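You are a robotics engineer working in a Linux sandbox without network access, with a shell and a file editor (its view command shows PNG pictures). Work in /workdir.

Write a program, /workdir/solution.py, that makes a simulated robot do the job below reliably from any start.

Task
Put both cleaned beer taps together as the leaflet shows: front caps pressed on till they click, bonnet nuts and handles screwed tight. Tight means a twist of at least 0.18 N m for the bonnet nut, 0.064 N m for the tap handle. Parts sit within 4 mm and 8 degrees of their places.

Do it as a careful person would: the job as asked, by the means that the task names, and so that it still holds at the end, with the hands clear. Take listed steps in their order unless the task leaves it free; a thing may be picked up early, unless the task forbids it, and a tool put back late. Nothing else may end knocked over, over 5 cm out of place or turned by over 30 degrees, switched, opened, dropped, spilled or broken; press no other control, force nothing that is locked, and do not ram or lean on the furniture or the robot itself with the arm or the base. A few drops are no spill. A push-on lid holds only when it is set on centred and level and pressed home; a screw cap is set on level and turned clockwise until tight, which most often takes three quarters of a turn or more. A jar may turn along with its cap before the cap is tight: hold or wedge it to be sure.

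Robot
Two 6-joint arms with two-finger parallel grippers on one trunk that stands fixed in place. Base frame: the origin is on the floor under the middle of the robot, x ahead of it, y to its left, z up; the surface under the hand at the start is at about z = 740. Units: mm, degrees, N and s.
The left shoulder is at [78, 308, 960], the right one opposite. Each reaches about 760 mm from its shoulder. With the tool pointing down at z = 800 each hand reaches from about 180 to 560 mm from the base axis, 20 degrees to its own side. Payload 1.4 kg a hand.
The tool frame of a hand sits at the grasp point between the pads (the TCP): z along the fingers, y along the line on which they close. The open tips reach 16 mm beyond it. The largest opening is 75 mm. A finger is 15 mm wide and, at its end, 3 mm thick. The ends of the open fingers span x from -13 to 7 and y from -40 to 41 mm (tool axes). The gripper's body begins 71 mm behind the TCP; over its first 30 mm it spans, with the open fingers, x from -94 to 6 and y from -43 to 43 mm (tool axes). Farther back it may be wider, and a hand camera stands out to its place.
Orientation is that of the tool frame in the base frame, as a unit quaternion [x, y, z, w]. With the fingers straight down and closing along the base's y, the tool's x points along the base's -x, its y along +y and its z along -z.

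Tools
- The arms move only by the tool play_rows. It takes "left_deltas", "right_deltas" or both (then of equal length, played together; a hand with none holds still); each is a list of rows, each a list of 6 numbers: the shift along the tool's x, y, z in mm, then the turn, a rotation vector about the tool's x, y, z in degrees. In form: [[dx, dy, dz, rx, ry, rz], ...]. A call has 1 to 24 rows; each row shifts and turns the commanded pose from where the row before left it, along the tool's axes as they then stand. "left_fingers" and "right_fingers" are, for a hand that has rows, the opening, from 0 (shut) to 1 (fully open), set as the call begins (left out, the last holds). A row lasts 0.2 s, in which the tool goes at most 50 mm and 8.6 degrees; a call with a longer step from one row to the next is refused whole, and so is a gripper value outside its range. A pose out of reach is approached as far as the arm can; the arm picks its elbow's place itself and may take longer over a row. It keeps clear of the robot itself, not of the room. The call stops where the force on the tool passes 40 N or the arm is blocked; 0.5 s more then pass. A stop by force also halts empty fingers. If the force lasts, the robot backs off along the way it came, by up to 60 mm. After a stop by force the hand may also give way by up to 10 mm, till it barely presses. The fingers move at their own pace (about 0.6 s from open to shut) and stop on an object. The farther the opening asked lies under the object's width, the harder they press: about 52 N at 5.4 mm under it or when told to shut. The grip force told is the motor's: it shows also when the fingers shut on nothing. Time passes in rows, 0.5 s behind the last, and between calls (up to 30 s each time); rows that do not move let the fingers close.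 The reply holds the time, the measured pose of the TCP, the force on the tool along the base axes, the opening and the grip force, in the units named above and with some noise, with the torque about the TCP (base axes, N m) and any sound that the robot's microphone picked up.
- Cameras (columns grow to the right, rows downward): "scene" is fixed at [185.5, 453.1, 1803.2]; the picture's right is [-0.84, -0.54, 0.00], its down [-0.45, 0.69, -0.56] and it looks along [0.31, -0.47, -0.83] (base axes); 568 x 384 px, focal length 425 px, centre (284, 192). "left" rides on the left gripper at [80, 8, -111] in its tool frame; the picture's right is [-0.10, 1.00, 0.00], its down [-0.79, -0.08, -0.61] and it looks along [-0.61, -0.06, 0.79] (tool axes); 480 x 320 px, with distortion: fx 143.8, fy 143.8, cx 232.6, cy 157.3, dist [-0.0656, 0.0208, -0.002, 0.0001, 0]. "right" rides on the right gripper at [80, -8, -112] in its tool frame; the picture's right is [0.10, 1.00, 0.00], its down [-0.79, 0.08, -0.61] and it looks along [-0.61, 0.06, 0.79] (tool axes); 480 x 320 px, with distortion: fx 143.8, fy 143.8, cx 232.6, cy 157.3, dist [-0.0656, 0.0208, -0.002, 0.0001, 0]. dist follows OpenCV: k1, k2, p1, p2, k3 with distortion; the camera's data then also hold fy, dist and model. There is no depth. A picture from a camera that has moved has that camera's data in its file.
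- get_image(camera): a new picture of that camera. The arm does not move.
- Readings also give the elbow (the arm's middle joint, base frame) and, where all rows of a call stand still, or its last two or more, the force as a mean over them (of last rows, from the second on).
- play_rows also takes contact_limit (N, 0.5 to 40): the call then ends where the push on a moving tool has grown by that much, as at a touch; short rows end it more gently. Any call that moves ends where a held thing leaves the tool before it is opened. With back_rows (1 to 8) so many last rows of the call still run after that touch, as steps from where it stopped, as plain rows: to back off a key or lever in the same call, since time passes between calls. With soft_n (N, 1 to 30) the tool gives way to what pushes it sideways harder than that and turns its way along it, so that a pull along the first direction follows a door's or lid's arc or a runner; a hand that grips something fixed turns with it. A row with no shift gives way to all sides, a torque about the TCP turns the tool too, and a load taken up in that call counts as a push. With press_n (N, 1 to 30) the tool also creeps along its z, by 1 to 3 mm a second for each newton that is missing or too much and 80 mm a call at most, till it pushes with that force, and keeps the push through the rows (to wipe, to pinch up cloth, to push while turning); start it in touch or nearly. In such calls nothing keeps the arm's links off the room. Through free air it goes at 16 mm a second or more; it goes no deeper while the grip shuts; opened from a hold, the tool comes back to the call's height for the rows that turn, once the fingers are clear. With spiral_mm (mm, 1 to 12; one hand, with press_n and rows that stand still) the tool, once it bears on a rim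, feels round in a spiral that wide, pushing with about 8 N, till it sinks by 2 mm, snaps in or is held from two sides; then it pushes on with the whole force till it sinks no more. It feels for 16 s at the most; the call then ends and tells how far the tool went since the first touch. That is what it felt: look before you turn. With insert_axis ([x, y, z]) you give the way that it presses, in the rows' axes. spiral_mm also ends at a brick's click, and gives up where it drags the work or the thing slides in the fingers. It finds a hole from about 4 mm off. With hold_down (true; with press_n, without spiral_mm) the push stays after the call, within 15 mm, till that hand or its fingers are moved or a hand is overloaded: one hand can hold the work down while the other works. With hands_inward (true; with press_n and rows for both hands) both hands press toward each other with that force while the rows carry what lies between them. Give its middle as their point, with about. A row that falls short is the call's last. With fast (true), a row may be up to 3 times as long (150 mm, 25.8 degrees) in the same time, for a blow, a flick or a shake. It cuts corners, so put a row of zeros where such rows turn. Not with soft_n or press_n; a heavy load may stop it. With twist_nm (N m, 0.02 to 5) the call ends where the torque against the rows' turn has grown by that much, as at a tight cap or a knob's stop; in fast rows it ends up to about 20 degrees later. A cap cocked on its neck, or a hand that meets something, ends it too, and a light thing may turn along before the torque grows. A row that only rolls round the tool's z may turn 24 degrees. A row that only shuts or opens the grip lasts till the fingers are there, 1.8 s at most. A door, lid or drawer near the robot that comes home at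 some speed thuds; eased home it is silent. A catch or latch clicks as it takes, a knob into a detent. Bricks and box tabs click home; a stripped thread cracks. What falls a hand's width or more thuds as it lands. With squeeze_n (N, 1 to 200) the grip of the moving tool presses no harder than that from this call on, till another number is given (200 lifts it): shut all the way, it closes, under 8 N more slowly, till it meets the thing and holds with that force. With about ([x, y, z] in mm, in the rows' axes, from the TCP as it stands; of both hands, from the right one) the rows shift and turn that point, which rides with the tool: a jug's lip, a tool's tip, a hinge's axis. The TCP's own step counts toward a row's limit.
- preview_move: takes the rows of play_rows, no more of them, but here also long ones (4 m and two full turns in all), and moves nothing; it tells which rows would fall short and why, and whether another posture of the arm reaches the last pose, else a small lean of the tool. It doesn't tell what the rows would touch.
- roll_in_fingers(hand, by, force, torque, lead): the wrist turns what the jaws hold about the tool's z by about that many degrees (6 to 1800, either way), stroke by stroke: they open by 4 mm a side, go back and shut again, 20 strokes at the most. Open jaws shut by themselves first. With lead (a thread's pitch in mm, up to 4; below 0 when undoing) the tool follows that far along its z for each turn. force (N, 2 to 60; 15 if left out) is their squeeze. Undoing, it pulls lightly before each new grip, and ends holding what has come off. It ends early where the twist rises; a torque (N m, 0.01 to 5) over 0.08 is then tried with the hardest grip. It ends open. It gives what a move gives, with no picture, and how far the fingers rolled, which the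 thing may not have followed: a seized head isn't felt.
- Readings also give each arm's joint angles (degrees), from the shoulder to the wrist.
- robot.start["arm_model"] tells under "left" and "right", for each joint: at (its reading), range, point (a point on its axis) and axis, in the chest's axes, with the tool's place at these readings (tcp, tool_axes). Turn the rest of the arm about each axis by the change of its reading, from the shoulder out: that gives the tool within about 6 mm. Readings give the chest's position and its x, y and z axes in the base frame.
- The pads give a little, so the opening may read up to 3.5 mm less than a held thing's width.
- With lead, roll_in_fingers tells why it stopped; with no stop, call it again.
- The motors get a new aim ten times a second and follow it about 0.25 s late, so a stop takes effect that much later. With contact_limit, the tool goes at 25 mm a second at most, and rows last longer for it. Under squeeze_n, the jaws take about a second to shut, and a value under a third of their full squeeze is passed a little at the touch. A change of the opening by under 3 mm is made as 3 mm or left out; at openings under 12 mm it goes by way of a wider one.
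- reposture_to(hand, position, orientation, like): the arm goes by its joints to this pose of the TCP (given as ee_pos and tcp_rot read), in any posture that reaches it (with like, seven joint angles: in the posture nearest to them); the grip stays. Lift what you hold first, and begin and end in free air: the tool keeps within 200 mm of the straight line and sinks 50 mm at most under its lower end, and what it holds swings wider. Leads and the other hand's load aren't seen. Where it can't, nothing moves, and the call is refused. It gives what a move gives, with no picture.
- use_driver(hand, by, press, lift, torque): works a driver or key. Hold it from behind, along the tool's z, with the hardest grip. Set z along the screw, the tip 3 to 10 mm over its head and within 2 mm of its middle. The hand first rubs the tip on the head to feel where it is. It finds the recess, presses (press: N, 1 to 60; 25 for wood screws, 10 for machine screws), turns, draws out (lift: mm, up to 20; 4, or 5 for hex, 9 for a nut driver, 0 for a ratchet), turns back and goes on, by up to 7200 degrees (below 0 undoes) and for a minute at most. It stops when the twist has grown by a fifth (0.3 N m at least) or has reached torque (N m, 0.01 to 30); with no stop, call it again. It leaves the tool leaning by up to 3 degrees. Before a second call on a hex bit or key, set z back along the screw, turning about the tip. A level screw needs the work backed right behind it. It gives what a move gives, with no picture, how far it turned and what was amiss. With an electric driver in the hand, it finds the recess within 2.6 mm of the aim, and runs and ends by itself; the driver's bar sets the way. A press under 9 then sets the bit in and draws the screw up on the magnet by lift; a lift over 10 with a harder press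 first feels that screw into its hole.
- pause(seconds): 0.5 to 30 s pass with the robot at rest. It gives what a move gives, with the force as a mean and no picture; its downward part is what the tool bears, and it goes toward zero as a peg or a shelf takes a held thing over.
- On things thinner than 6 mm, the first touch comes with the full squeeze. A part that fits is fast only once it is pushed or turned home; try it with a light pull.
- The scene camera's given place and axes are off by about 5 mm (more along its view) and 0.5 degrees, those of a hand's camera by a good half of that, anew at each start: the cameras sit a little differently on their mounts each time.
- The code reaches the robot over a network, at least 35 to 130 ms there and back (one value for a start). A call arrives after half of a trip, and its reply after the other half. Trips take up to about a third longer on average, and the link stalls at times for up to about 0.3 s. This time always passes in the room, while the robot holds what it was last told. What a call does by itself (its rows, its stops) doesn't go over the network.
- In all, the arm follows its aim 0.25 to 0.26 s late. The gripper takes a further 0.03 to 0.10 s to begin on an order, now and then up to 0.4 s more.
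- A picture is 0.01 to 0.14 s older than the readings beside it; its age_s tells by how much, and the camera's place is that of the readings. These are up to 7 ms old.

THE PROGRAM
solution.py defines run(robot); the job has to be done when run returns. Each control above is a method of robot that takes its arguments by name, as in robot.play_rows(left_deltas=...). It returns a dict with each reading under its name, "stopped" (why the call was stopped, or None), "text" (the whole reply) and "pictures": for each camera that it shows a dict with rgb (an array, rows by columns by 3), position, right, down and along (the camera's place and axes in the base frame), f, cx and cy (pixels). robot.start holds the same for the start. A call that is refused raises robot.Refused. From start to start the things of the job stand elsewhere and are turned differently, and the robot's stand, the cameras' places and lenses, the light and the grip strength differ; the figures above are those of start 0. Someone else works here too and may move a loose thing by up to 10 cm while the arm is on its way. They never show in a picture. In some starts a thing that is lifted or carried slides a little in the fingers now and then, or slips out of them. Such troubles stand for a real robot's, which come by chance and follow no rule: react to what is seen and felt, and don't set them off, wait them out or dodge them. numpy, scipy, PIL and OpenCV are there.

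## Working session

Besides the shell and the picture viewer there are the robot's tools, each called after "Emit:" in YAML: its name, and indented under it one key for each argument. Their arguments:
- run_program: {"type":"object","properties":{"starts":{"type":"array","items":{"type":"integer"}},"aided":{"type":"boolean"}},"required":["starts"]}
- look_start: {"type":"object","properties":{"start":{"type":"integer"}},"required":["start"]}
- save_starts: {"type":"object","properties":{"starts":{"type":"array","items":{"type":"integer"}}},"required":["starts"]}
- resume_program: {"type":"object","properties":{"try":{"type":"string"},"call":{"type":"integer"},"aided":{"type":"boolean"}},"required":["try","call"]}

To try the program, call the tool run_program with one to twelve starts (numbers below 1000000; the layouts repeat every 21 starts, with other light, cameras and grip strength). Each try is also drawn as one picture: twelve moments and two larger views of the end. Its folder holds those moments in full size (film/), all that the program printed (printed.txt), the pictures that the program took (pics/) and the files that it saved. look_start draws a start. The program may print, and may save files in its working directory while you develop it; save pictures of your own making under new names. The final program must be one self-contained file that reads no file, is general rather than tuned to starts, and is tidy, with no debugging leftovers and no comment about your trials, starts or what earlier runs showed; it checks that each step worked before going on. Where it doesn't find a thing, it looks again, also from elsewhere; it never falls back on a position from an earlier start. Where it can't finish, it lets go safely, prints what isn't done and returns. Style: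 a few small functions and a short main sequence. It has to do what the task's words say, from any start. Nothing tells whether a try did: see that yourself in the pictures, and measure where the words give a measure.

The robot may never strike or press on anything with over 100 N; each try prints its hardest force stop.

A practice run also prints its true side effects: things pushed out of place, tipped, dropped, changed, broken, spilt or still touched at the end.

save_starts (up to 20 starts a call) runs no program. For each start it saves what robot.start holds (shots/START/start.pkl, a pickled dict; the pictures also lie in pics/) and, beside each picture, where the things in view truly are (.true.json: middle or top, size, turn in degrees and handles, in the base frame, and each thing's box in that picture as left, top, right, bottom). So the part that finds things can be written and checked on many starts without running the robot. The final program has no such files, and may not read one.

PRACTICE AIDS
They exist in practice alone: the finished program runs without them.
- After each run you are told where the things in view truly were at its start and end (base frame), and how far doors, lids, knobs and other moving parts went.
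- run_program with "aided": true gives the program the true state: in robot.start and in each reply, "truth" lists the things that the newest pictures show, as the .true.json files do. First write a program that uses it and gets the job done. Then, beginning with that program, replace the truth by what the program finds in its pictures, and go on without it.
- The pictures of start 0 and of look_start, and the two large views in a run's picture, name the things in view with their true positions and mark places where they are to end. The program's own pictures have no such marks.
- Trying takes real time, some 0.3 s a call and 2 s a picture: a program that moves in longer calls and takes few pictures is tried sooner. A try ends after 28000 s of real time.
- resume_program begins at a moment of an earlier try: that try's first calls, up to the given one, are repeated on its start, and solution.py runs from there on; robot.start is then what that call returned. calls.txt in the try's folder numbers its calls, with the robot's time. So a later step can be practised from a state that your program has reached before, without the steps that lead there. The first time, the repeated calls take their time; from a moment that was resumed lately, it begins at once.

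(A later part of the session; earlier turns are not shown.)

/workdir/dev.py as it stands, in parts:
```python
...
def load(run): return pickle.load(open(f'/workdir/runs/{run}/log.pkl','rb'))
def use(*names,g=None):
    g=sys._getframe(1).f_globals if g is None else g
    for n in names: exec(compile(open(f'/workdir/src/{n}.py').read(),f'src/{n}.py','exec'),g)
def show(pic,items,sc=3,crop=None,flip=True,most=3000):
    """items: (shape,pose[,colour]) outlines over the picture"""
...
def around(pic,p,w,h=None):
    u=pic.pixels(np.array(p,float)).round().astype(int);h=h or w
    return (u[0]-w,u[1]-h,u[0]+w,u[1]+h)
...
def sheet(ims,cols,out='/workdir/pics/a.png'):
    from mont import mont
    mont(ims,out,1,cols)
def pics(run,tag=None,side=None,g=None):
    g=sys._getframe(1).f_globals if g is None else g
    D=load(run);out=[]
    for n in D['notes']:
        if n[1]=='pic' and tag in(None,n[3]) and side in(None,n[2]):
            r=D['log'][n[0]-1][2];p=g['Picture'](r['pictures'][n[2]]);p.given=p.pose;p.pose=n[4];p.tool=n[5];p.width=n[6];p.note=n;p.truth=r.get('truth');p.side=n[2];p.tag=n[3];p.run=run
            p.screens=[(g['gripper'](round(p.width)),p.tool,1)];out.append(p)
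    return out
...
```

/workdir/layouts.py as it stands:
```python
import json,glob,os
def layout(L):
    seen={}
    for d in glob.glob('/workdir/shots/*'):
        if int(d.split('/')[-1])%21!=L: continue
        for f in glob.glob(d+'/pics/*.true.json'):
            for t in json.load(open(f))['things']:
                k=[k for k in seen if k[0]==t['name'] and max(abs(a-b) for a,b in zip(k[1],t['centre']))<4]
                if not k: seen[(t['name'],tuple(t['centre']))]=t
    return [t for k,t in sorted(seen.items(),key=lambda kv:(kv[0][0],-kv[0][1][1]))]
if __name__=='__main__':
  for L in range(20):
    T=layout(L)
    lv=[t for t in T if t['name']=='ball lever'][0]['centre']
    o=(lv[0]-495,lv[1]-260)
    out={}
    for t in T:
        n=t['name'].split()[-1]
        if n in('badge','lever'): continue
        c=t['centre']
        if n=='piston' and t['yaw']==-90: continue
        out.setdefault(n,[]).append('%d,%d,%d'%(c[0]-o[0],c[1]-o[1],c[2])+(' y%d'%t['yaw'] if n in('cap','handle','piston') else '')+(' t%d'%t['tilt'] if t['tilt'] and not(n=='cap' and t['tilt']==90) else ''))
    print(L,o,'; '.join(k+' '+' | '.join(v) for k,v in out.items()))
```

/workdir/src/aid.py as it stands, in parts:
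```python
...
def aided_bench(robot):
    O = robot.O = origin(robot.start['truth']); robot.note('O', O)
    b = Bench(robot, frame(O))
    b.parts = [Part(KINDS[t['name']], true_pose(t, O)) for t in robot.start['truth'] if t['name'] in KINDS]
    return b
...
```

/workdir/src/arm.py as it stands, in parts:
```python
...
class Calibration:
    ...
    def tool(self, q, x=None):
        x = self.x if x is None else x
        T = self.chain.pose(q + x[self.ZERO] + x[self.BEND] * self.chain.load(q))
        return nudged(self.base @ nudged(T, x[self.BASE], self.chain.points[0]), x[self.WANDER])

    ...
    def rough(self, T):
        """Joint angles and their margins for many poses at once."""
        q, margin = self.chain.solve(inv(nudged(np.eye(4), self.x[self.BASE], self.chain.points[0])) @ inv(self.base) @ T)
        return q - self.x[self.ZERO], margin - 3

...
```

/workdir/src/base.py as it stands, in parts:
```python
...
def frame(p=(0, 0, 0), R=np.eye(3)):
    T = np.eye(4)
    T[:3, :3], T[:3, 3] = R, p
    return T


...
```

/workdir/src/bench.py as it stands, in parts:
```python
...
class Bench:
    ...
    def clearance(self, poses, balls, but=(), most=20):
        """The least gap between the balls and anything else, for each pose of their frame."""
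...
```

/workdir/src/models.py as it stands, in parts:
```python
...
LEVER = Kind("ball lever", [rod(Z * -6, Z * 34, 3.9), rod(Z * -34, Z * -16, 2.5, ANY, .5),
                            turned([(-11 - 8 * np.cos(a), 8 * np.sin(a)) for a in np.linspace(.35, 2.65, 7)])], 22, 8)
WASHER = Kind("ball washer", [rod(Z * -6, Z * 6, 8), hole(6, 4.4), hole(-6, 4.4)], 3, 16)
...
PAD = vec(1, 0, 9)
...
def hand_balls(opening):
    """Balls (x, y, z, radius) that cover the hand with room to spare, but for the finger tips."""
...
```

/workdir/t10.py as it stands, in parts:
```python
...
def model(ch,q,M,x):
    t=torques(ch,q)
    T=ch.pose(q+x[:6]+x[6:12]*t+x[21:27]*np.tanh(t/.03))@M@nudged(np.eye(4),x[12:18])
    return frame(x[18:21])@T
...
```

```bash
cd /workdir/src; cat bench.py rec.py aid.py job0.py e7.py; cat ../mk.sh ../st.sh
```

```text
# ---------------------------------------------------------------- what stands where, and ways past it

PLAY = 14
SPINS = np.array([spin(Z * angle) for angle in range(0, 360, 10)])
LEANS = np.array([tool((0, 0, 0), 0, angle) @ frame(-PAD) for angle in range(-180, 180, 5)])
ALL_ROUND, FROM_BOTH_ENDS = ((spins[:, None] @ LEANS).reshape(-1, 4, 4) for spins in (SPINS, SPINS[::18]))


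class Part:
    def __init__(self, kind, pose):
        self.kind, self.pose, self.in_hand, self.fitted = kind, pose, None, False


class Bench:
    """The two arms and the parts that are known."""

    def __init__(self, robot, station):
        self.robot, self.parts = robot, []
        self.arms = {side: Arm(robot, side, station) for side in (LEFT, RIGHT)}

    def look(self, arm, at=None):
        if arm.held:
            arm.held.pose = arm.pose @ arm.held.in_hand
        picture = arm.picture([(p.kind.shape, p.pose, 1.5) for p in self.parts])
        picture.screens += [(STATION, np.eye(4), -1)] + [(p.kind.shape, p.pose, 0) for p in self.parts if p is not at]
        return picture

    def clearance(self, poses, balls, but=(), most=20):
        """The least gap between the balls and anything else, for each pose of their frame."""
        points = (balls[:, :3] @ poses[:, :3, :3].transpose(0, 2, 1) + poses[:, None, :3, 3]).reshape(-1, 3)
        reach = most + balls[:, 3].max()
        gaps = np.minimum(points[:, 2], STATION.gaps(points, reach))
        for part in self.parts:
            if part.in_hand is None and part not in but:
                gaps = np.minimum(gaps, part.kind.shape.gaps(apply(inv(part.pose), points), reach))
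        return (gaps.reshape(len(poses), -1) - balls[:, 3]).min(1).clip(None, most)

    def travel(self, arm, goal):
        """Goes to the goal by the shortest way that keeps well clear."""
        start, balls = arm.pose, hand_balls(round(arm.width))
        if arm.held:
            balls = np.vstack([balls, np.c_[apply(arm.held.in_hand, arm.held.kind.balls[:, :3]), arm.held.kind.balls[:, 3]]])
        ends = self.clearance(np.array([start, goal]), balls)
        lifts = [vec(-back, 0, up) for back in (0, 50, 110) for up in (0, 40, 90, 150)]
        ways = [[start, shifted(start, a), shifted(goal, b), goal] for a in lifts for b in lifts]
        for way in sorted(ways, key=lambda way: norm(np.diff(np.array(way)[:, :3, 3], axis=0)).sum()):
            poses = glide(way, 18)
            away = cdist(poses[:, :3, 3], [start[:3, 3], goal[:3, 3]])
            if (arm.model.rough(poses)[1].min() > 0
                    and (self.clearance(poses, balls) > np.minimum((ends - 1 + away / 6).min(1), 18)).all()):
                return arm.line(*way[1:], speed=40)
        raise Trouble("no clear way")

    def awkward(self, arm, poses, opening, but):
        """How awkward each tool pose is for the arm; endless where it is out of reach or touches something."""
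        q, margin = arm.model.rough(poses)
        gap = np.zeros(len(poses))
        if (margin > 1).any():
            gap[margin > 1] = self.clearance(poses[margin > 1], hand_balls(round(opening)), but, 8)
        pitch, roll = np.degrees(np.arccos(-poses[:, 2, 2].clip(-1, 1))), np.degrees(np.arcsin(poses[:, 2, 1].clip(-1, 1)))
        cost = (15 / margin.clip(1) + 2 / gap.clip(.1) + ((pitch - 42) / 20) ** 2 + (roll / 20) ** 2
                + ((q[:, 4] - 90) / 60) ** 2 + (q[:, 5] / 90) ** 2)
        return np.where(gap > 0, cost, np.inf)

    def grips(self, arm, part):
        """The ways to take a part, as tool poses in its frame, and their costs; the best first."""
        kind = part.kind
        poses = part.pose @ frame(Z * kind.grip) @ (ALL_ROUND if kind.round else FROM_BOTH_ENDS)
        poses = poses[poses[:, 2, 2] < -.3]
        tips = np.array([(x, y * (kind.width + PLAY) / 2, 16, 0) for x in (7, -3.5) for y in (1, -1)])
        short = 2 - self.clearance(poses, tips, [part], 2)
        poses[:, 2, 3] += short
        cost = (self.awkward(arm, poses, kind.width + PLAY, [part]) + np.where(short < 5, short / 3, np.inf)
                + 15 / arm.model.rough(frame(Z * 60) @ poses)[1].clip(1e-3))
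        order = np.argsort(cost)[:(cost < 100).sum()]
        return inv(part.pose) @ poses[order], cost[order]

    def plan(self, part, seat, lift, arms):
        """The best (cost, arm, grip, seat) to bring a part down to the seat from lift above it."""
        seats = seat @ (SPINS if part.kind.round else SPINS[:1])
        best = (np.inf, None, None, None)
        for arm in arms:
            grips, costs = self.grips(arm, part)
            _, distinct = np.unique(grips[:, 2, :3].round(1), axis=0, return_index=True)
            for i in sorted(distinct):
                if costs[i] < best[0]:
                    total = costs[i] + sum(self.awkward(arm, seats @ frame(Z * up) @ grips[i], part.kind.width + 6, [part])
                                           for up in (0, lift)) / 2
                    best = min(best, (total.min(), arm, grips[i], seats[total.argmin()]), key=lambda plan: plan[0])
        return best


import pickle, time, traceback
class Rec:
    """dev only: records calls"""
    def __init__(s, robot):
        s._r = robot; s.start = s.start0 = robot.start; s.calls0 = 0; s.Refused = robot.Refused; s.log = []; s.notes = []
    def __getattr__(s, name):
        f = getattr(s._r, name)
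        def g(**kw):
            r = f(**kw)
            s.log.append((name, kw, dict(r)))
            return r
        return g
    def note(s, *a): s.notes.append((len(s.log),) + a)
    def save(s): pickle.dump(dict(start=s.start, log=s.log, notes=s.notes), open('log.pkl', 'wb'))
def run(robot):
    R = Rec(robot); t = time.time()
    try: main(R)
    except Exception: traceback.print_exc()
    R.save(); print('real', round(time.time() - t), 'cpu', round(time.process_time()))
KINDS = {'valve piston': PISTON, 'front cap': CAP, 'ball lever': LEVER, 'ball washer': WASHER, 'bonnet nut': NUT, 'brass collar': COLLAR, 'tap handle': HANDLE, 'beer badge': BADGE, 'water badge': BADGE}
AHEAD = spin(-Y * 90)
def origin(truth):
    lv = [t['centre'] for t in truth if t['name'] == 'ball lever'][0]
    return np.array([lv[0] + 60, lv[1] - (360 if lv[1] > 0 else -240), 740.])
def true_pose(t, O):
    T = frame(np.array(t['centre']) - O, turn(Z * t['yaw']) @ turn(X * t.get('tilt', 0)) @ turn(Z * 90))
    if KINDS[t['name']].round and abs(T[2, 2]) < .98: T = T @ spin(Z * np.degrees(np.arctan2(T[2, 1], T[2, 0])))
    return T @ AHEAD if KINDS[t['name']] is PISTON else T
def fmt(v, n=1): return '[' + ' '.join(f'{x:.{n}f}' for x in np.ravel(v)) + ']'
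def aided_bench(robot):
    O = robot.O = origin(robot.start['truth']); robot.note('O', O)
    b = Bench(robot, frame(O))
    b.parts = [Part(KINDS[t['name']], true_pose(t, O)) for t in robot.start['truth'] if t['name'] in KINDS]
    return b
def truth(robot, kind, near):
    T = [t for t in robot.log[-1][2].get('truth', []) if KINDS.get(t['name']) is kind]
    if not T: return None
    t = min(T, key=lambda t: norm(t['centre'] - robot.O - near))
    return f"{fmt(t['centre'] - robot.O, 0)} y{t['yaw']:.0f} t{t.get('tilt', 0):.0f}"
_look = Bench.look
def look(self, arm, at=None, tag=''):
    p = _look(self, arm, at)
    self.robot.note('pic', arm.name, tag, p.pose, arm.pose, arm.width, arm.model.match.support, [(q.kind.name, q.pose) for q in self.parts])
    all_truth(self.robot, self)
    return p
Bench.look = look

def all_truth(robot, b):
    """dev: add parts that the first pictures did not show"""
    for t in robot.log[-1][2].get('truth', []):
        if t['name'] in KINDS:
            T = true_pose(t, robot.O); k = KINDS[t['name']]
            if sum(p.kind is k for p in b.parts) < 2 and all(norm(p.pose[:3, 3] - T[:3, 3]) > 15 for p in b.parts if p.kind is k) and T[2, 3] < 60:
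                b.parts.append(Part(k, T))
def say(*a): print(*a)
def heard(arm):
    return [l for l in arm.reply['text'].splitlines() if not l.startswith(('left', 'right', 'time_s', 'chest'))]
def locate(pictures, part, freedom):
    m = Match(pictures, part.kind.shape, part.pose, freedom)
    if m.support > .25: part.pose = m.pose
    return m
def home(a): return tool((-230, a.side * 400, 220), 0, 30)
def park(b):
    for a in b.arms.values():
        a.reposture(a.model.solve(home(a)))
def fetch(b, a, P, G, spread=(1.5, 1.5, .5, 1, 1, 3)):
    o = b.arms[-a.side]
    if norm(o.pose[:3, 3] - home(o)[:3, 3]) > 30: b.travel(o, home(o))
    P0 = P.pose
    if P.kind.round and abs(P.pose[2, 2]) > .98: spread = spread[:3] + (.5, .5, .001)
    b.travel(a, shifted(P.pose @ G, Z * 60)); pics = [b.look(a, P)]; a.fingers(P.kind.width + PLAY)
    a.line(shifted(P.pose @ G, Z * 25)); pics.append(b.look(a, P))
    locate(pics, P, np.diag(spread))
    a.settle(shifted(P.pose @ G, Z * 25), (2, 2, 4), lean=2)
    a.line(shifted(P.pose @ G, Z * 3), speed=12); pics.append(b.look(a, P)); P.pose = P0; m = locate(pics, P, np.diag(spread))
    a.settle(P.pose @ G, (1.2, 1.2, .8))
    a.fingers(0)
    b.look(a, P, 'gripped'); P.in_hand = inv(a.pose) @ P.pose; P.in_hand[1, 3] = 0; a.held = P; P.gripped = P.in_hand
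    say(P.kind.name, a.name, 'loc', fmt(m.step), f'{m.support:.2f} w', a.width, 'G err', fmt(step_to(inv(G), P.in_hand)))
    a.line(shifted(a.pose, Z * 50), speed=20)
def hold(b, a, tag=''):
    P = a.held; pic = b.look(a, P, tag)
    P.pose = a.pose @ P.gripped
    m = locate([pic], P, np.kron(np.eye(2), a.pose[:3, :3]) @ np.diag([.7, .5, .7, .7, 2, .7]))
    P.in_hand = inv(a.pose) @ P.pose
    return m
def aim(b, a, goal, tol, at):
    P = a.held
    for i in range(4):
        m = hold(b, a, 'aim')
        e = step_to(goal @ frame(at), P.pose @ frame(at))
        if (abs(e[:3]) < np.array(tol) * 1.3).all() and (abs(e[3:]) < 2.5).all(): break
        a.settle(goal @ inv(P.in_hand), tol, apply(P.in_hand, at), 2)
    return e, i, m
def where(b, a, seat, at=(0, 0, 0)):
    P = a.held
    return step_to(seat, a.pose @ P.in_hand @ frame(at))
def let_go(b, a, wide=PLAY):
    P = a.held; P.pose = a.pose @ P.in_hand; a.fingers(P.kind.width + wide); a.held = P.in_hand = None; P.fitted = True
def mate(b, a, mouth, face, lean, off, depth, tries=4):
    P = a.held; face = Z * face; out = mouth[:3, 2]
    z = (mouth @ inv(P.in_hand))[:3, 2]; slide = unit(z - out * (out @ z))
    at = lambda d, side=0, lean=0: nudged(mouth, np.r_[slide * side - out * d, np.cross(out, slide) * lean]) @ frame(-face)
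    b.travel(a, at(-22, -off, lean) @ inv(P.in_hand))
    for n in range(tries):
        hold(b, a, 'near'); a.line(at(-5, -off, lean) @ inv(P.in_hand), speed=8)
        e, i, m = aim(b, a, at(-3, -off, lean), .6 + .6 * abs(out), face)
        t = truth(b.robot, P.kind, P.pose[:3, 3]); est = fmt(P.pose[:3, 3])
        a.line(at(1, -off, lean) @ inv(P.in_hand), at(6, off / 2, lean) @ inv(P.in_hand), speed=3); w1 = where(b, a, mouth, face)
        a.line(at(depth) @ inv(P.in_hand), speed=3); w2 = where(b, a, mouth, face)
        say(' mate', fmt(e[:3]), i, f'{m.support:.2f}', est, t, '|', fmt(w1[:3]), fmt(w2), heard(a))
        if -w2[:3] @ out > depth - 3.5: return True
        hold(b, a, 'blocked'); say('  blocked', truth(b.robot, P.kind, P.pose[:3, 3]))
        a.line(at(-8, -off, lean) @ inv(P.in_hand), speed=6)
    raise Trouble('not mated')
def mine(b, kind, side):
    return max([p for p in b.parts if p.kind is kind and not p.fitted], key=lambda p: side * p.pose[1, 3])
def take(b, kind, side, seat, lift):
    P = mine(b, kind, side); c, a, G, S = b.plan(P, seat, lift, b.arms.values())
    fetch(b, a, P, G)
    return a, P, S
def tr(b, P): return truth(b.robot, P.kind, P.pose[:3, 3])
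def save(b, name):
    R = b.robot; b.robot = None
    for a in b.arms.values(): a.robot = None; a.model.match = None
    st = dict(O=R.O, calls=R.calls0 + len(R.log), parts=[dict(vars(p), kind=p.kind.name) for p in b.parts],
              arms={s: dict(x=a.model.x, P=a.model.P, last=a.model.last, mount=a.model.nominal_mount, command=a.command, held=b.parts.index(a.held) if a.held else None) for s, a in b.arms.items()},
              start={k: v for k, v in R.start0.items() if k != 'truth'})
    pickle.dump(st, open(name + '.state', 'wb')); b.robot = R
    for a in b.arms.values(): a.robot = R
    print('SAVED', name, 'call', R.calls0 + len(R.log), 't', R.log[-1][2].get('time_s'))
def restore(robot):
    now = robot.start if 'left_ee_pos' in robot.start else robot.pause(seconds=.5)
    sts = pickle.loads(zlib.decompress(base64.b64decode(STATES)))
    robot.key = min(sts, key=lambda k: sum(norm(d['command'][:3, 3] - now[('left' if s > 0 else 'right') + '_ee_pos']) for s, d in sts[k]['arms'].items()))
    st = sts[robot.key]; robot.calls0 = st.get('calls', 0); print('from', robot.key)
    robot.start = robot.start0 = st['start']; robot.O = st['O']
    b = Bench(robot, frame(robot.O)); K = {k.name: k for k in KINDS.values()}
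    for d in st['parts']:
        p = Part(None, None); p.__dict__.update(d, kind=K[d['kind']]); b.parts.append(p)
    for s, d in st['arms'].items():
        a = b.arms[s]; a.model.x, a.model.P, a.model.last, a.model.nominal_mount, a.command = d['x'], d['P'], d['last'], d['mount'], d['command']
        a.held = None if d['held'] is None else b.parts[d['held']]
        a.read(now)
    return b
def view(b, a, point, eye):
    """dev: put a's camera at eye so that it sees point"""
    o = b.arms[-a.side]; ob = hand_balls(round(o.width)); oc = apply(o.pose, ob[:, :3]); hb = hand_balls(round(a.width))
    T = np.array([tool((0, 0, 0), y, p) @ spin(Z * r) for y in range(-120, 121, 10) for p in range(0, 121, 10) for r in (-60, -30, 0, 30, 60)])
    T[:, :3, 3] = eye - T[:, :3, :3] @ a.model.mount()[:3, 3]
    d = np.einsum('i,nij->nj', unit(point - eye), (T @ a.model.mount())[:, :3, :3])
    T = T[(d[:, 2] > .3) & (abs(d[:, 0] / d[:, 2]) < 1) & (d[:, 1] / d[:, 2] < -.15) & (d[:, 1] / d[:, 2] > -.8)]
    c = b.awkward(a, T, a.width, [])
    for i in np.argsort(c):
        if (cdist(apply(T[i], hb[:, :3]), oc) - hb[:, 3:] - ob[:, 3]).min() > 12 and c[i] < 1e3:
            b.travel(a, shifted(T[i], unit(eye - point) * 70)); b.look(a); a.line(T[i], speed=12); b.look(a, None, 'inspect'); a.line(shifted(T[i], unit(eye - point) * 70), speed=20); return
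    print('no view')
def lever(b, side):
    y = side * TAP_Y; LEVER.round = False
    a, P, S = take(b, LEVER, side, frame((0, y, 134)), 30)
    W = frame((-130, 60, 200)); b.travel(a, W @ inv(P.in_hand)); hold(b, a); foot = apply(P.pose, -Z * 26); b.robot.note('foot', foot)
    o = b.arms[-a.side]; view(b, o, foot, foot + vec(0, -70, -10)); view(b, o, foot, foot + vec(-45, -55, -25)); b.travel(o, home(o))
    b.travel(a, shifted(S, Z * 45) @ inv(P.in_hand)); hold(b, a, 'lever')
    a.line(shifted(S, Z * 12) @ inv(P.in_hand), speed=8)
    e, i, m = aim(b, a, shifted(S, Z * 10), (.7, .5, 1.5), -Z * 34); say(fmt(e), i, fmt(P.pose[:3, 3]), tr(b, P)); save(b, 'leverabove')
    for dz in (-3, -12):
        a.line(shifted(S, Z * dz) @ inv(P.in_hand), speed=3); s = heard(a); hold(b, a, 'down'); say(dz, fmt(P.pose[:3, 3]), tr(b, P), s)
    a.play([a.q] * 2); let_go(b, a); a.line(shifted(a.pose, vec(-30, 0, 20)), speed=15); b.look(a, P, 'done'); say(tr(b, P)); save(b, 'lever')
    return P
def ring(b, kind, side, L, depth):
    top = L.pose @ frame(Z * 34)
    a, P, S = take(b, kind, side, top @ frame(Z * (kind.half - depth)), depth + 10)
    mouth = S @ frame(Z * (depth - kind.half))
    mate(b, a, mouth, -kind.half, -8, 1.5, 12); save(b, kind.name.split()[1] + 'on')
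    for d in (depth - 6, depth + 5):
        a.line(mouth @ frame(Z * (kind.half - d)) @ inv(P.in_hand), speed=4); s = heard(a); hold(b, a, 'down'); say(d, fmt(P.pose[:3, 3]), tr(b, P), tr(b, L), s)
    a.play([a.q] * 2); let_go(b, a); a.line(shifted(a.pose, vec(-30, 0, 20)), speed=15); b.look(a, P, 'done'); say(tr(b, P), tr(b, L))
    save(b, kind.name.split()[1])
def main(robot):
    b = restore(robot); robot.calls0 = 98
    L = lever(b, LEFT)
    if L.pose[2, 3] > 133: return
    L.pose = frame((0, 58, 130))
    ring(b, WASHER, LEFT, L, 38)
    ring(b, NUT, LEFT, L, 48)
#!/bin/sh
cd /workdir/src; for f in "$@"; do cat $f.py; done > ../solution.py; cd ..; python3 -c "import ast;ast.parse(open('solution.py').read())" && wc -l solution.py
#!/usr/bin/env python3
import sys,pickle,zlib,base64
out={}
for run,name in zip(sys.argv[1::2],sys.argv[2::2]):
    st=pickle.load(open(f'/workdir/runs/{run}/{name}.state','rb'));st['start']['pictures'].pop('scene',None)
    out[run+name]=st
open('/workdir/src/st.py','w').write('import zlib, base64\nSTATES = %r\n'%base64.b64encode(zlib.compress(pickle.dumps(out))))
```

```bash
cd /workdir; cat dev.py; cat geo.py; cat t29.py; cat leaf.py; ls pics | head -50
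```

```text
import pickle,numpy as np,cv2,glob,json,sys,time
np.set_printoptions(precision=2,suppress=True,linewidth=200)
def load(run): return pickle.load(open(f'/workdir/runs/{run}/log.pkl','rb'))
def use(*names,g=None):
    g=sys._getframe(1).f_globals if g is None else g
    for n in names: exec(compile(open(f'/workdir/src/{n}.py').read(),f'src/{n}.py','exec'),g)
def show(pic,items,sc=3,crop=None,flip=True,most=3000):
    """items: (shape,pose[,colour]) outlines over the picture"""
    im=np.clip(pic.rgb[...,::-1],0,255).astype(np.uint8)
    x0,y0,x1,y1=crop or (0,0,im.shape[1],im.shape[0])
    M=np.array([[1/sc,0,x0+.5/sc-.5],[0,1/sc,y0+.5/sc-.5]])
    im=cv2.warpAffine(im,M,(int((x1-x0)*sc),int((y1-y0)*sc)),flags=cv2.INTER_CUBIC|cv2.WARP_INVERSE_MAP)
    for it in items:
        o=pic.outline(it[0],it[1],most)
        for u in (o[1]-(x0,y0)+.5)*sc-.5: cv2.circle(im,tuple(int(round(a*8)) for a in u),3,it[2] if len(it)>2 else (0,0,255),-1,cv2.LINE_AA,3)
    return np.ascontiguousarray(im[::-1,::-1]) if flip else im
def around(pic,p,w,h=None):
    u=pic.pixels(np.array(p,float)).round().astype(int);h=h or w
    return (u[0]-w,u[1]-h,u[0]+w,u[1]+h)
def label(im,t): cv2.putText(im,str(t),(3,14),0,.5,(0,255,255),1); return im
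def sheet(ims,cols,out='/workdir/pics/a.png'):
    from mont import mont
    mont(ims,out,1,cols)
def pics(run,tag=None,side=None,g=None):
    g=sys._getframe(1).f_globals if g is None else g
    D=load(run);out=[]
    for n in D['notes']:
        if n[1]=='pic' and tag in(None,n[3]) and side in(None,n[2]):
            r=D['log'][n[0]-1][2];p=g['Picture'](r['pictures'][n[2]]);p.given=p.pose;p.pose=n[4];p.tool=n[5];p.width=n[6];p.note=n;p.truth=r.get('truth');p.side=n[2];p.tag=n[3];p.run=run
            p.screens=[(g['gripper'](round(p.width)),p.tool,1)];out.append(p)
    return out
def ortho(pic,O,u,v,ur,vr,sc=6,step=10,gain=None):
    """view of plane O+a*u+b*v, a right, b up, with grid"""
    a=ur[0]+(np.arange(int((ur[1]-ur[0])*sc))+.5)/sc;b=vr[1]-(np.arange(int((vr[1]-vr[0])*sc))+.5)/sc
    P=np.array(O,float)+a[None,:,None]*np.array(u,float)+b[:,None,None]*np.array(v,float)
    uv=pic.pixels(P).astype(np.float32)
    im=cv2.remap(pic.rgb[...,::-1],uv,None,cv2.INTER_LANCZOS4)
    im=(np.clip(im/255,0,1)**(gain or .7)*255).astype(np.uint8)
    for A in range(int(np.ceil(ur[0]/step))*step,int(ur[1])+1,step):
        x=int(round((A-ur[0])*sc));cv2.putText(im,str(A),(x-10,im.shape[0]-3),0,.35,(0,255,255),1)
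        for B in range(int(np.ceil(vr[0]/step))*step,int(vr[1])+1,step):
            y=int(round((vr[1]-B)*sc));cv2.drawMarker(im,(x,y),(0,0,255),0,5)
    for B in range(int(np.ceil(vr[0]/step))*step,int(vr[1])+1,step):
        cv2.putText(im,str(B),(1,int((vr[1]-B)*sc)+4),0,.35,(0,255,255),1)
    return im
def allpics(g,runs=('009_start0','009_start2','009_start4','009_start13')):
    return [p for r in runs for p in pics(r,g=g)]
def db(name='db.pkl'):
    g=sys._getframe(1).f_globals;out=[];G={}
    for d in pickle.load(open('/workdir/'+name,'rb')):
        p=g['Picture'].__new__(g['Picture']);p.__dict__.update(d);p.rgb=p.rgb.astype(np.float32)
        w=round(p.width);G[w]=G.get(w) or g['gripper'](w);p.screens=[(G[w],p.tool,3)];out.append(p)
    return out
def best(P,pt,direction,n=3,power=3,pad=25):
    """pictures that see pt from about this direction, near"""
    pt=np.array(pt,float);d=np.array(direction,float);d/=np.linalg.norm(d);sc=[]
    Q=pt+pad*np.array([[0,0,0],[1,0,0],[-1,0,0],[0,1,0],[0,-1,0],[0,0,1],[0,0,-1]])
    for p in P:
        v=p.eye-pt;r=np.linalg.norm(v)
        ok=p.inside(p.pixels(Q)).all() and not p.screened(Q).any()
        sc.append(ok*max(0,v@d/r)**power/r)
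    return [P[i] for i in np.argsort(sc)[::-1][:n]]

def things(p,g=None):
    g=sys._getframe(1).f_globals if g is None else g
    K={k.name:k for k in g.values() if type(k).__name__=='Kind'}
    return [(K[n].shape,T,(0,255,0)) for n,T in p.note[8]]
import numpy as np, cv2, pickle, json, glob
from scipy.spatial.transform import Rotation as Rot
from layouts import layout
OFF={}
def off(s):
    L=s%21
    if L not in OFF:
        lv=[t for t in layout(L) if t['name']=='ball lever'][0]['centre']
        OFF[L]=np.array([lv[0]-495,lv[1]-260,0.])
    return OFF[L]
class Cam:
    def __init__(s,p):
        s.p=np.array(p['position'],float); R=np.array([p['right'],p['down'],p['along']],float).T
        s.R=Rot.from_matrix(R).as_matrix()
        s.f,s.cx,s.cy=p['f'],p['cx'],p['cy']; s.dist=np.array(p.get('dist',np.zeros(5)),float); s.rgb=p.get('rgb')
    def proj(s,P):
        c=(np.asarray(P,float)-s.p)@s.R
        x,y=c[...,0]/c[...,2],c[...,1]/c[...,2]
        k1,k2,p1,p2,k3=s.dist; r2=x*x+y*y; g=1+r2*(k1+r2*(k2+r2*k3))
        return np.stack([s.cx+s.f*(x*g+2*p1*x*y+p2*(r2+2*x*x)),s.cy+s.f*(y*g+p1*(r2+2*y*y)+2*p2*x*y)],-1)
def start(s): return pickle.load(open(f'/workdir/shots/{s}/start.pkl','rb'))
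def ortho(cam,P):
    uv=cam.proj(P).astype(np.float32)
    return cv2.remap(cam.rgb,uv[...,0],uv[...,1],cv2.INTER_CUBIC)
from dev import *
use('base','vision','models','arm','move','bench','aid')
import geo
from layouts import layout
def ang(T): return f"yaw{np.degrees(np.arctan2(-T[0,1],T[1,1])):.0f} pitch{np.degrees(np.arctan2(-T[2,0],-T[2,2])):.0f} roll{np.degrees(np.arcsin(T[2,1])):.0f}"
for L in map(int,sys.argv[1:]):
    class R:
        start=geo.start(L)
        def note(*a):pass
    R.start['truth']=layout(L)
    r=R();b=aided_bench(r);t=time.time()
    for p in b.parts:
        side=1 if p.pose[1,3]>0 else -1;y=side*58
        seat,lift={PISTON:(frame((-30,y,100.5))@AHEAD,30),CAP:(frame((-31,y,100.5))@AHEAD,15),LEVER:(frame((0,y,134)),30),WASHER:(frame((0,y,136)),45),NUT:(frame((0,y,130)),55),COLLAR:(frame((0,y,147)),30),HANDLE:(frame((0,y,200)),20),BADGE:(frame((55,side*112,150)),25)}[p.kind]
        c,a,G,S=b.plan(p,seat,lift,b.arms.values())
        if a is None: print(L,p.kind.name,fmt(p.pose[:3,3],0),fmt(p.pose[:3,2]),'NONE',[len(b.grips(a,p)[0]) for a in b.arms.values()])
        elif len(sys.argv)<3 or c>9: print(L,p.kind.name,fmt(p.pose[:3,3],0),f'{c:.1f}',a.name,ang(p.pose@G),'->',ang(S@G))
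    print('t',round(time.time()-t,1))
import cv2,numpy as np
def w(s,pts):
    im=cv2.imread(f'shots/{s}/pics/000_scene.png')
    H=cv2.getPerspectiveTransform(np.float32(pts)/1.6,np.float32([[0,0],[1200,0],[1200,900],[0,900]]))
    return cv2.warpPerspective(im,H,(1200,900),flags=cv2.INTER_LANCZOS4)
a=w(3,[[1518-909,797-614],[1812-909,882-614],[1661-909,1172-614],[1420-909,1000-614]])
b=w(8,[[668,204],[945,310],[790,625],[556,400]])
cv2.imwrite('pics/a.png',np.vstack([a,b]))
a.png
b.png
leaf.png
m0.png
m12.png
m16.png
m4.png
m8.png
```

View /workdir/start0/pics/000_scene.png

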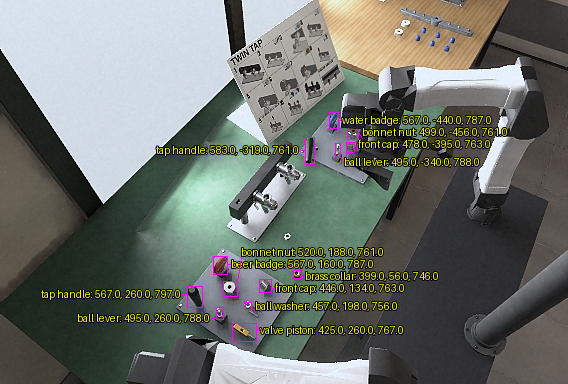

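View /workdir/pics/leaf.png

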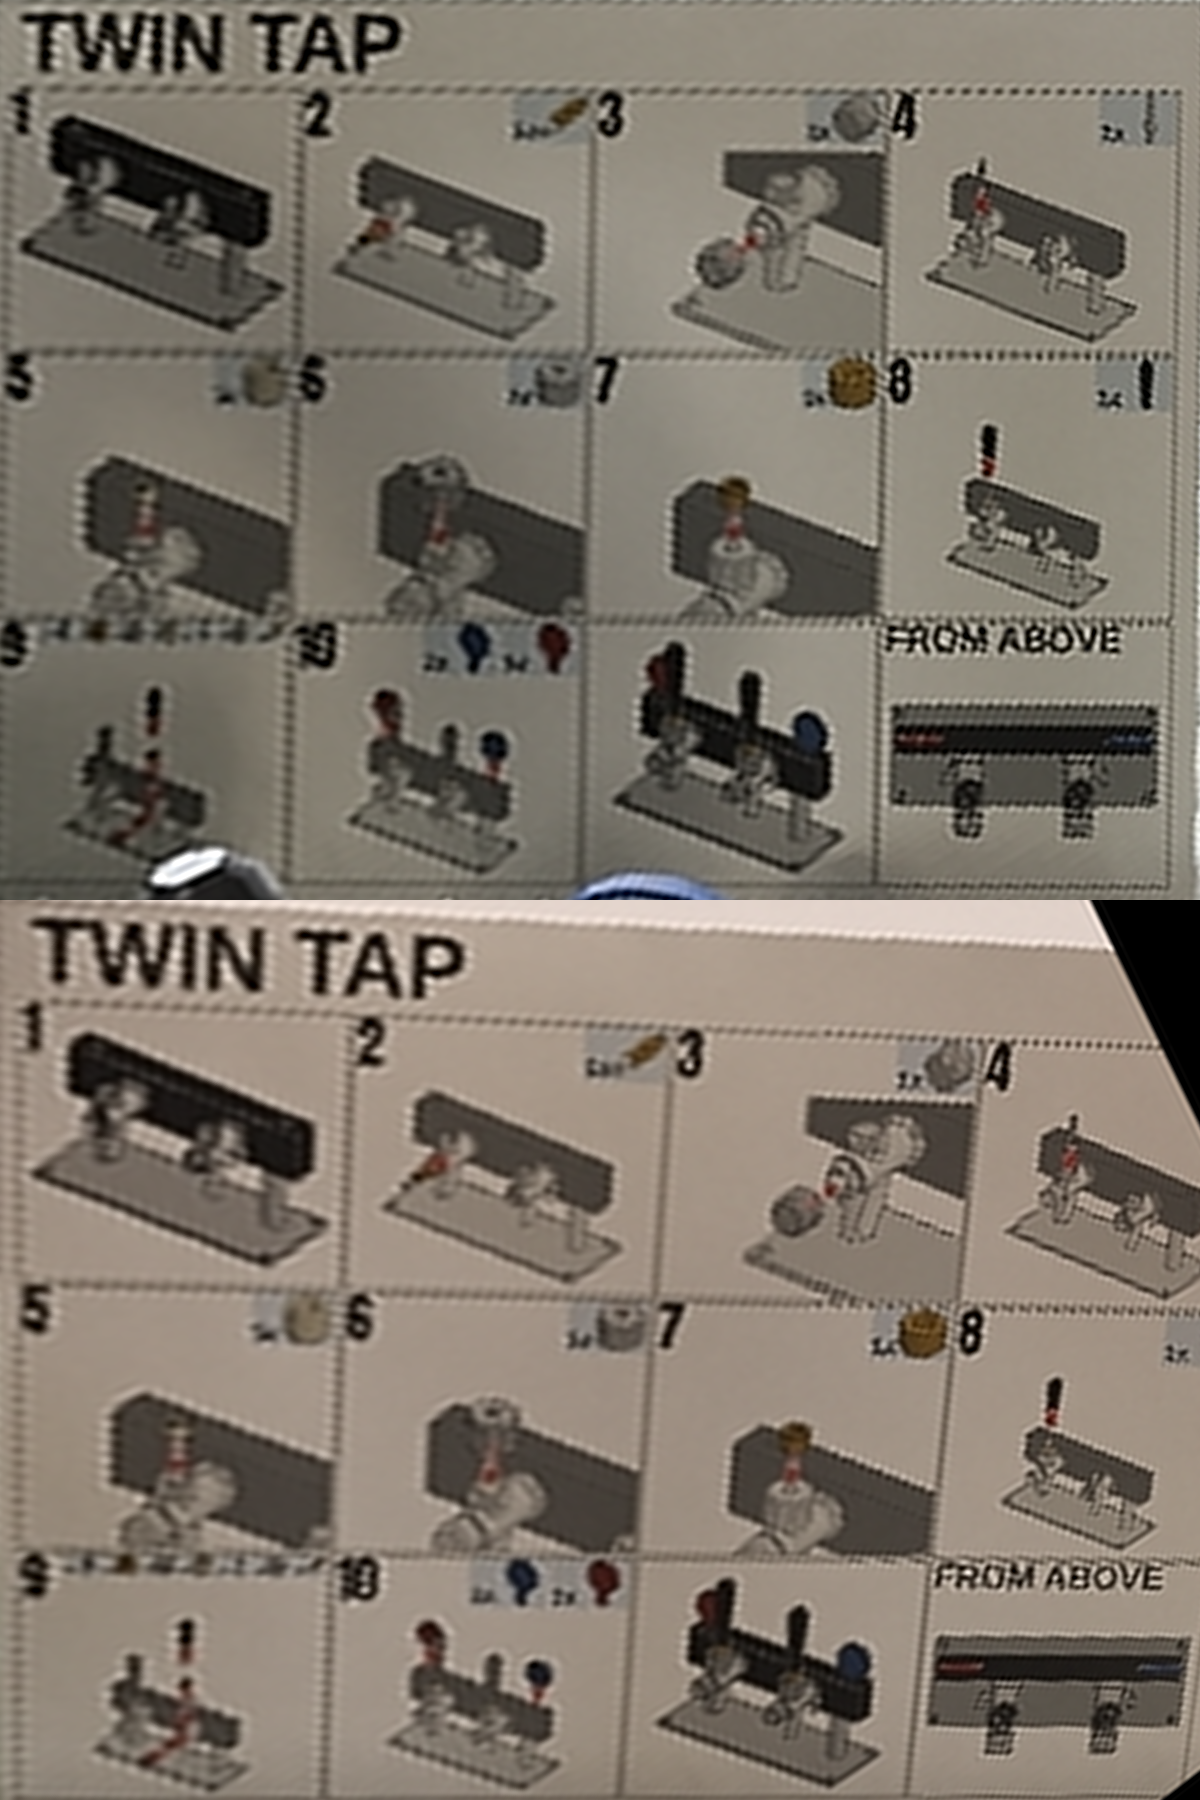

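```bash
cd /workdir; cat runs/016_start1/printed.txt; python3 layouts.py; cat layouts.py
```

```text
from 013_start1cap
ball lever left loc [-1.1 -0.0 0.5 0.6 0.7 -0.8] 0.60 w 6.5 G err [-0.1 0.0 0.3 0.4 -0.5 -0.3]
[-0.8 -0.3 -0.4 -0.5 0.6 0.6] 1 [-0.5 58.0 143.6] [0 58 143] y-89 t1
SAVED leverabove call 132 t None
-3 [-0.7 57.7 131.6] [0 58 131] y-89 t1 []
-12 [-0.6 59.1 129.4] [1 58 130] y-89 t1 []
[1 58 130] y-89 t0
SAVED lever call 140 t None
ball washer left loc [0.2 0.3 0.1 0.1 0.1 0.0] 0.59 w 14.4 G err [0.8 -0.0 -1.4 0.1 -1.1 -0.2]
 mate [-0.2 -0.3 -0.8] 1 0.58 [-2.2 58.9 172.1] [-3 59 172] y-50 t10 | [3.0 -0.6 -2.6] [8.7 -2.1 0.1 -0.4 -2.1 -0.3] []
  blocked [8 57 171] y-49 t4
 mate [-0.4 0.0 1.5] 1 0.64 [-2.4 59.2 174.4] [-4 59 174] y-49 t10 | [1.6 -1.1 -2.3] [8.6 -2.8 0.1 -0.6 -2.0 0.1] []
  blocked [8 57 171] y-49 t4
 mate [-0.4 0.1 0.6] 1 0.63 [-2.3 59.3 173.6] [-3 59 174] y-49 t9 | [2.4 -0.1 -2.6] [7.9 -2.6 0.0 -0.8 -1.7 0.1] []
  blocked [7 56 171] y-49 t4
 mate [0.2 0.0 0.7] 2 0.67 [-1.7 59.1 173.7] [-3 59 174] y-49 t9 | [1.2 -1.2 -3.5] [1.1 0.4 -9.6 -0.1 -0.1 0.2] []
SAVED washeron call 210 t 280.6
32 [1.3 58.0 140.8] [0 58 141] y-49 t3 [0 58 130] y-90 t0 []
43 [1.3 58.2 131.3] [1 59 132] y-49 t0 [1 58 130] y-90 t0 []
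[0 58 130] y-48 t0 [1 58 130] y-90 t0
SAVED washer call 218 t None
bonnet nut left loc [-0.9 -0.2 1.0 -0.2 -0.3 0.0] 0.57 w 31.5 G err [-0.5 0.0 1.0 0.4 -1.2 -0.1]
 mate [-0.5 0.1 -0.7] 1 0.51 [-3.1 59.7 177.2] [-2 58 177] y-101 t5 | [-0.3 1.7 -6.1] [-1.1 3.0 -13.2 0.5 0.3 -0.3] []
SAVED nuton call 245 t 327.1
42 [0.5 58.6 136.6] [2 58 136] y-101 t3 [1 58 130] y-90 t1 []
53 [-0.6 58.5 134.0] [0 58 133] y-102 t0 [1 58 130] y-90 t0 []
[0 58 133] y-102 t0 [1 58 130] y-90 t0
SAVED nut call 253 t None
real 258 cpu 7
0 (0.0, 0.0) washer 457,198,756 | 478,-24,746; nut 520,188,761 | 499,-456,761; collar 399,56,746 | 415,-527,746; cap 446,134,763 y-105 | 478,-395,763 y-74; handle 567,260,797 y-90 | 583,-319,761 y31 t86
1 (-50.0, 150.0) washer 557,314,746 | 432,-454,756; nut 521,150,761 | 496,-409,761; collar 466,-65,746 | 538,-228,749 t24; cap 429,152,763 y-81 | 408,-376,763 y-84; handle 556,235,761 y-19 t87 | 567,-340,797 y-90
2 (-50.0, 50.0) washer 508,-106,746 | 548,-588,746; nut 504,176,761 | 487,-414,761; collar 563,350,746 | 662,-540,746; cap 447,165,763 y-98 | 412,-426,763 y-101; handle 567,243,761 y96 t87 | 567,-340,797 y-90
3 (-50.0, 100.0) washer 589,-14,752 | 466,-162,746; nut 460,143,761 | 515,-391,761; collar 671,233,746 | 382,-379,756; cap 470,212,763 y-85 | 427,-426,763 y-60; handle 549,215,761 y-97 t87 | 567,-340,797 y-90
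4 (-50.0, 150.0) washer 395,202,756; nut 431,151,761 | 526,-468,761; collar 694,-72,746 | 663,-379,746; cap 432,200,768 y-90 | 403,-432,760 y11 t180; handle 486,183,761 y-91 t87 | 548,-377,761 y87 t87
5 (-50.0, 50.0) washer 468,1,746 | 578,-526,746 t180; nut 493,149,761 | 501,-388,761; collar 429,-84,746 | 328,-408,746; cap 423,175,763 y-111 | 481,-440,763 y-106; handle 567,260,797 y-90 | 567,-340,797 y-90
6 (0.0, 100.0) washer 518,322,746 | 435,-206,746; nut 480,148,761 | 472,-455,761; collar 369,119,746 | 620,-390,746; cap 407,230,764 y-87 | 427,-358,763 y92; handle 580,203,761 y104 t86 | 567,-369,761 y48 t87; piston 425,-339,767 y-88
7 (0.0, 0.0) washer 325,-545,746; nut 483,176,761 | 478,-446,761; collar 448,-26,746 | 447,-158,746; cap 422,154,764 y66 | 489,-382,763 y-103; handle 578,250,761 y113 t87 | 578,-367,761 y-104 t87
8 (-50.0, 100.0) washer 481,-141,746; nut 488,189,761 | 473,-449,761; collar 474,339,746 | 654,-382,746; cap 501,139,763 y-120 | 460,-356,763 y76; handle 537,236,761 y-93 t87 | 557,-374,761 y33 t87; piston 425,-339,767 y-87
9 (-50.0, 0.0) washer 509,-42,746 | 602,-292,748 t90; nut 471,148,761 | 492,-420,761; collar 493,-6,746 | 639,-390,746 t180; cap 476,203,763 y-102 | 416,-441,763 y-88; handle 587,234,761 y69 t86 | 567,-340,797 y-90
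10 (0.0, 100.0) washer 495,-24,746 | 421,-537,746; nut 489,169,761 | 477,-412,761; collar 386,-129,746 | 512,-238,746; cap 431,142,763 y-70 | 418,-436,763 y-68; handle 581,226,761 y-1 t86 | 567,-340,797 y-90
11 (-50.0, 50.0) washer 465,-524,746; nut 501,159,761 | 495,-427,761; collar 449,-19,746 | 334,-372,746; cap 428,147,763 y-112 | 428,-424,763 y-108; handle 578,231,761 y-105 t87 | 550,-322,761 y126 t87
12 (-50.0, 50.0) washer 479,-224,746; nut 503,174,761 | 486,-449,761; collar 724,198,746 | 329,-232,746; cap 437,169,763 y-80 | 534,-389,763 y-102; handle 552,269,761 y-126 t87 | 567,-340,797 y-90
13 (-50.0, 100.0) washer 338,79,746 | 606,-332,756; nut 454,151,761 | 434,-456,761; collar 489,-96,746 | 510,-571,746; cap 519,146,763 y-97 | 531,-409,763 y-69; handle 568,224,761 y28 t87 | 567,-340,797 y-90
14 (-50.0, 50.0) washer 463,-46,746 | 482,-217,746; nut 523,151,761 | 497,-449,761; collar 482,369,746 | 458,-177,746; cap 464,165,763 y-118 | 408,-413,763 y-92; handle 571,230,761 y-164 t87 | 567,-340,797 y-90
15 (0.0, 100.0) washer 501,-248,746 | 316,-411,746; nut 504,148,761 | 482,-420,761; collar 426,4,746 | 618,-491,751 t41; cap 482,213,763 y-80 | 413,-433,763 y-75; handle 590,234,761 y-65 t86 | 562,-378,761 y-62 t87
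16 (-50.0, 50.0) washer 509,-172,746; nut 507,130,761 | 439,-454,761; collar 419,-7,746 | 563,-497,756; cap 425,170,763 y-82 | 458,-391,763 y-91; handle 550,250,761 y100 t87 | 564,-383,761 y142 t87
17 (0.0, -50.0) washer 523,152,756 | 450,-538,746; nut 495,201,761 | 497,-400,761; collar 475,-41,746 | 441,-167,746; cap 431,166,763 y-96 | 477,-454,763 y-74; handle 567,260,797 y-90 | 567,-340,797 y-90
18 (-50.0, 150.0) washer 338,152,746 | 362,-35,746; nut 505,197,761 | 515,-398,761; collar 647,114,746 | 474,-205,746; cap 408,230,760 y-164 t180 | 426,-433,763 y-75; handle 567,260,797 y-90 | 567,-340,797 y-90; piston 425,260,767 y-91
19 (-50.0, 100.0) washer 357,-48,746 | 527,-88,748 t90; nut 505,188,761 | 492,-449,761; collar 477,47,746 | 367,-213,746; cap 443,149,763 y-91 | 443,-399,768 y-83 t91; handle 567,260,797 y-90 | 589,-371,761 y-109 t87; piston 425,259,767 y-69
import json,glob,os
def layout(L):
    seen={}
    for d in glob.glob('/workdir/shots/*'):
        if int(d.split('/')[-1])%21!=L: continue
        for f in glob.glob(d+'/pics/*.true.json'):
            for t in json.load(open(f))['things']:
                k=[k for k in seen if k[0]==t['name'] and max(abs(a-b) for a,b in zip(k[1],t['centre']))<4]
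                if not k: seen[(t['name'],tuple(t['centre']))]=t
    return [t for k,t in sorted(seen.items(),key=lambda kv:(kv[0][0],-kv[0][1][1]))]
if __name__=='__main__':
  for L in range(20):
    T=layout(L)
    lv=[t for t in T if t['name']=='ball lever'][0]['centre']
    o=(lv[0]-495,lv[1]-260)
    out={}
    for t in T:
        n=t['name'].split()[-1]
        if n in('badge','lever'): continue
        c=t['centre']
        if n=='piston' and t['yaw']==-90: continue
        out.setdefault(n,[]).append('%d,%d,%d'%(c[0]-o[0],c[1]-o[1],c[2])+(' y%d'%t['yaw'] if n in('cap','handle','piston') else '')+(' t%d'%t['tilt'] if t['tilt'] and not(n=='cap' and t['tilt']==90) else ''))
    print(L,o,'; '.join(k+' '+' | '.join(v) for k,v in out.items()))
```

```bash
cd /workdir; export OMP_NUM_THREADS=1 OPENBLAS_NUM_THREADS=1
sed -i 's/for a in np.linspace(.35, 2.65, 7)\])\], 22, 8)/for a in np.linspace(.35, 2.65, 7)])], 22, 8, False)/' src/models.py; grep -n "22, 8" src/models.py
cat > t32.py <<'E'
from dev import *
use('base','vision','models','arm','move','bench','aid')
import geo
from layouts import layout
for L in (1,0,17):
    class R:
        start=geo.start(L)
        def note(*a):pass
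    R.start['truth']=layout(L)
    r=R();b=aided_bench(r);b.parts=[]
    for side in (1,-1):
      for z in (135,195):
        for a in b.arms.values():
            s=''
            for pitch in (10,20,30,40,50,60,70,80):
                yaws=np.arange(-150,151,5)
                T=np.array([tool((0,side*58,z),y,pitch)@frame(-PAD) for y in yaws])
                q,m=a.model.rough(T);g=b.clearance(T,hand_balls(44))
                ok=(m>3)&(g>2)
                s+=f' p{pitch}:'+(f'{yaws[ok].min()}..{yaws[ok].max()}' if ok.any() else '-')
            print(L,side,z,a.name,s)
print(a.chain.limits)
E
python3 t32.py
cat > t33.py <<'E'
from dev import *
use('base','vision','models','arm','move','bench','aid')
D=load('016_start1');foot=[n for n in D['notes'] if n[1]=='foot'][0][2]
sheet([show(p,[],10,around(p,foot,35)) for p in pics('016_start1','inspect')],2)
E
python3 t33.py
```

```text
66:                            turned([(-11 - 8 * np.cos(a), 8 * np.sin(a)) for a in np.linspace(.35, 2.65, 7)])], 22, 8, False)
103:    finger += [(x, 5, -22, 8) for x in (1, -15, -31)] + [(x, 8, -37, 12) for x in (-2, -22, -42)]
1 1 135 left  p10:-130..85 p20:-115..65 p30:-110..65 p40:-105..60 p50:-105..60 p60:-100..55 p70:-100..50 p80:-95..50
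1 1 135 right  p10:- p20:- p30:- p40:10..75 p50:-5..75 p60:-15..65 p70:-20..65 p80:-25..65
1 1 195 left  p10:- p20:-85..40 p30:-95..50 p40:-100..50 p50:-100..50 p60:-100..50 p70:-95..50 p80:-95..45
1 1 195 right  p10:- p20:- p30:- p40:25..60 p50:0..85 p60:-10..95 p70:-15..100 p80:-20..65
1 -1 135 left  p10:- p20:- p30:-90..20 p40:-100..30 p50:-75..35 p60:-65..35 p70:-65..35 p80:-65..35
1 -1 135 right  p10:- p20:0..65 p30:-30..95 p40:-35..100 p50:-40..105 p60:-40..105 p70:-40..105 p80:-40..105
1 -1 195 left  p10:- p20:- p30:-70..0 p40:-90..20 p50:-100..30 p60:-100..30 p70:-105..35 p80:-65..35
1 -1 195 right  p10:- p20:- p30:-10..80 p40:-25..95 p50:-30..100 p60:-35..100 p70:-35..105 p80:-35..105
0 1 135 left  p10:- p20:- p30:- p40:-70..0 p50:-85..15 p60:-90..25 p70:-95..25 p80:-100..30
0 1 135 right  p10:- p20:- p30:-15..70 p40:-30..85 p50:-35..75 p60:-40..65 p70:-40..65 p80:-40..65
0 1 195 left  p10:- p20:- p30:- p40:-55..-15 p50:-80..10 p60:-90..20 p70:-95..25 p80:-100..30
0 1 195 right  p10:- p20:- p30:10..45 p40:-20..75 p50:-30..85 p60:-35..90 p70:-40..95 p80:-40..65
0 -1 135 left  p10:- p20:- p30:- p40:- p50:-45..-40 p60:-65..-10 p70:-65..0 p80:-65..10
0 -1 135 right  p10:- p20:-45..75 p30:-55..90 p40:-60..90 p50:-60..90 p60:-60..90 p70:-60..90 p80:-55..85
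0 -1 195 left  p10:- p20:- p30:- p40:- p50:- p60:-70..-15 p70:-85..0 p80:-65..5
0 -1 195 right  p10:- p20:- p30:-40..75 p40:-50..80 p50:-55..85 p60:-55..90 p70:-55..85 p80:-55..85
17 1 135 left  p10:- p20:- p30:- p40:-45..-35 p50:-75..0 p60:-90..10 p70:-95..20 p80:-100..25
17 1 135 right  p10:- p20:5..40 p30:-35..80 p40:-45..90 p50:-45..75 p60:-50..65 p70:-50..65 p80:-50..65
17 1 195 left  p10:- p20:- p30:- p40:- p50:-65..-10 p60:-85..5 p70:-90..15 p80:-100..20
17 1 195 right  p10:- p20:- p30:-20..65 p40:-35..80 p50:-40..85 p60:-45..90 p70:-45..90 p80:-45..65
17 -1 135 left  p10:- p20:- p30:- p40:- p50:- p60:-55..-40 p70:-65..-15 p80:-65..-5
17 -1 135 right  p10:- p20:-65..85 p30:-70..90 p40:-70..90 p50:-70..90 p60:-65..85 p70:-65..85 p80:-60..80
17 -1 195 left  p10:- p20:- p30:- p40:- p50:- p60:- p70:-70..-20 p80:-65..-10
17 -1 195 right  p10:- p20:-30..50 p30:-55..75 p40:-60..80 p50:-60..85 p60:-60..85 p70:-60..85 p80:-60..80
[[-148.  -88.    2.  -88.    2. -118.]
 [ 173.  118.  175.   88.  178.  118.]]
```

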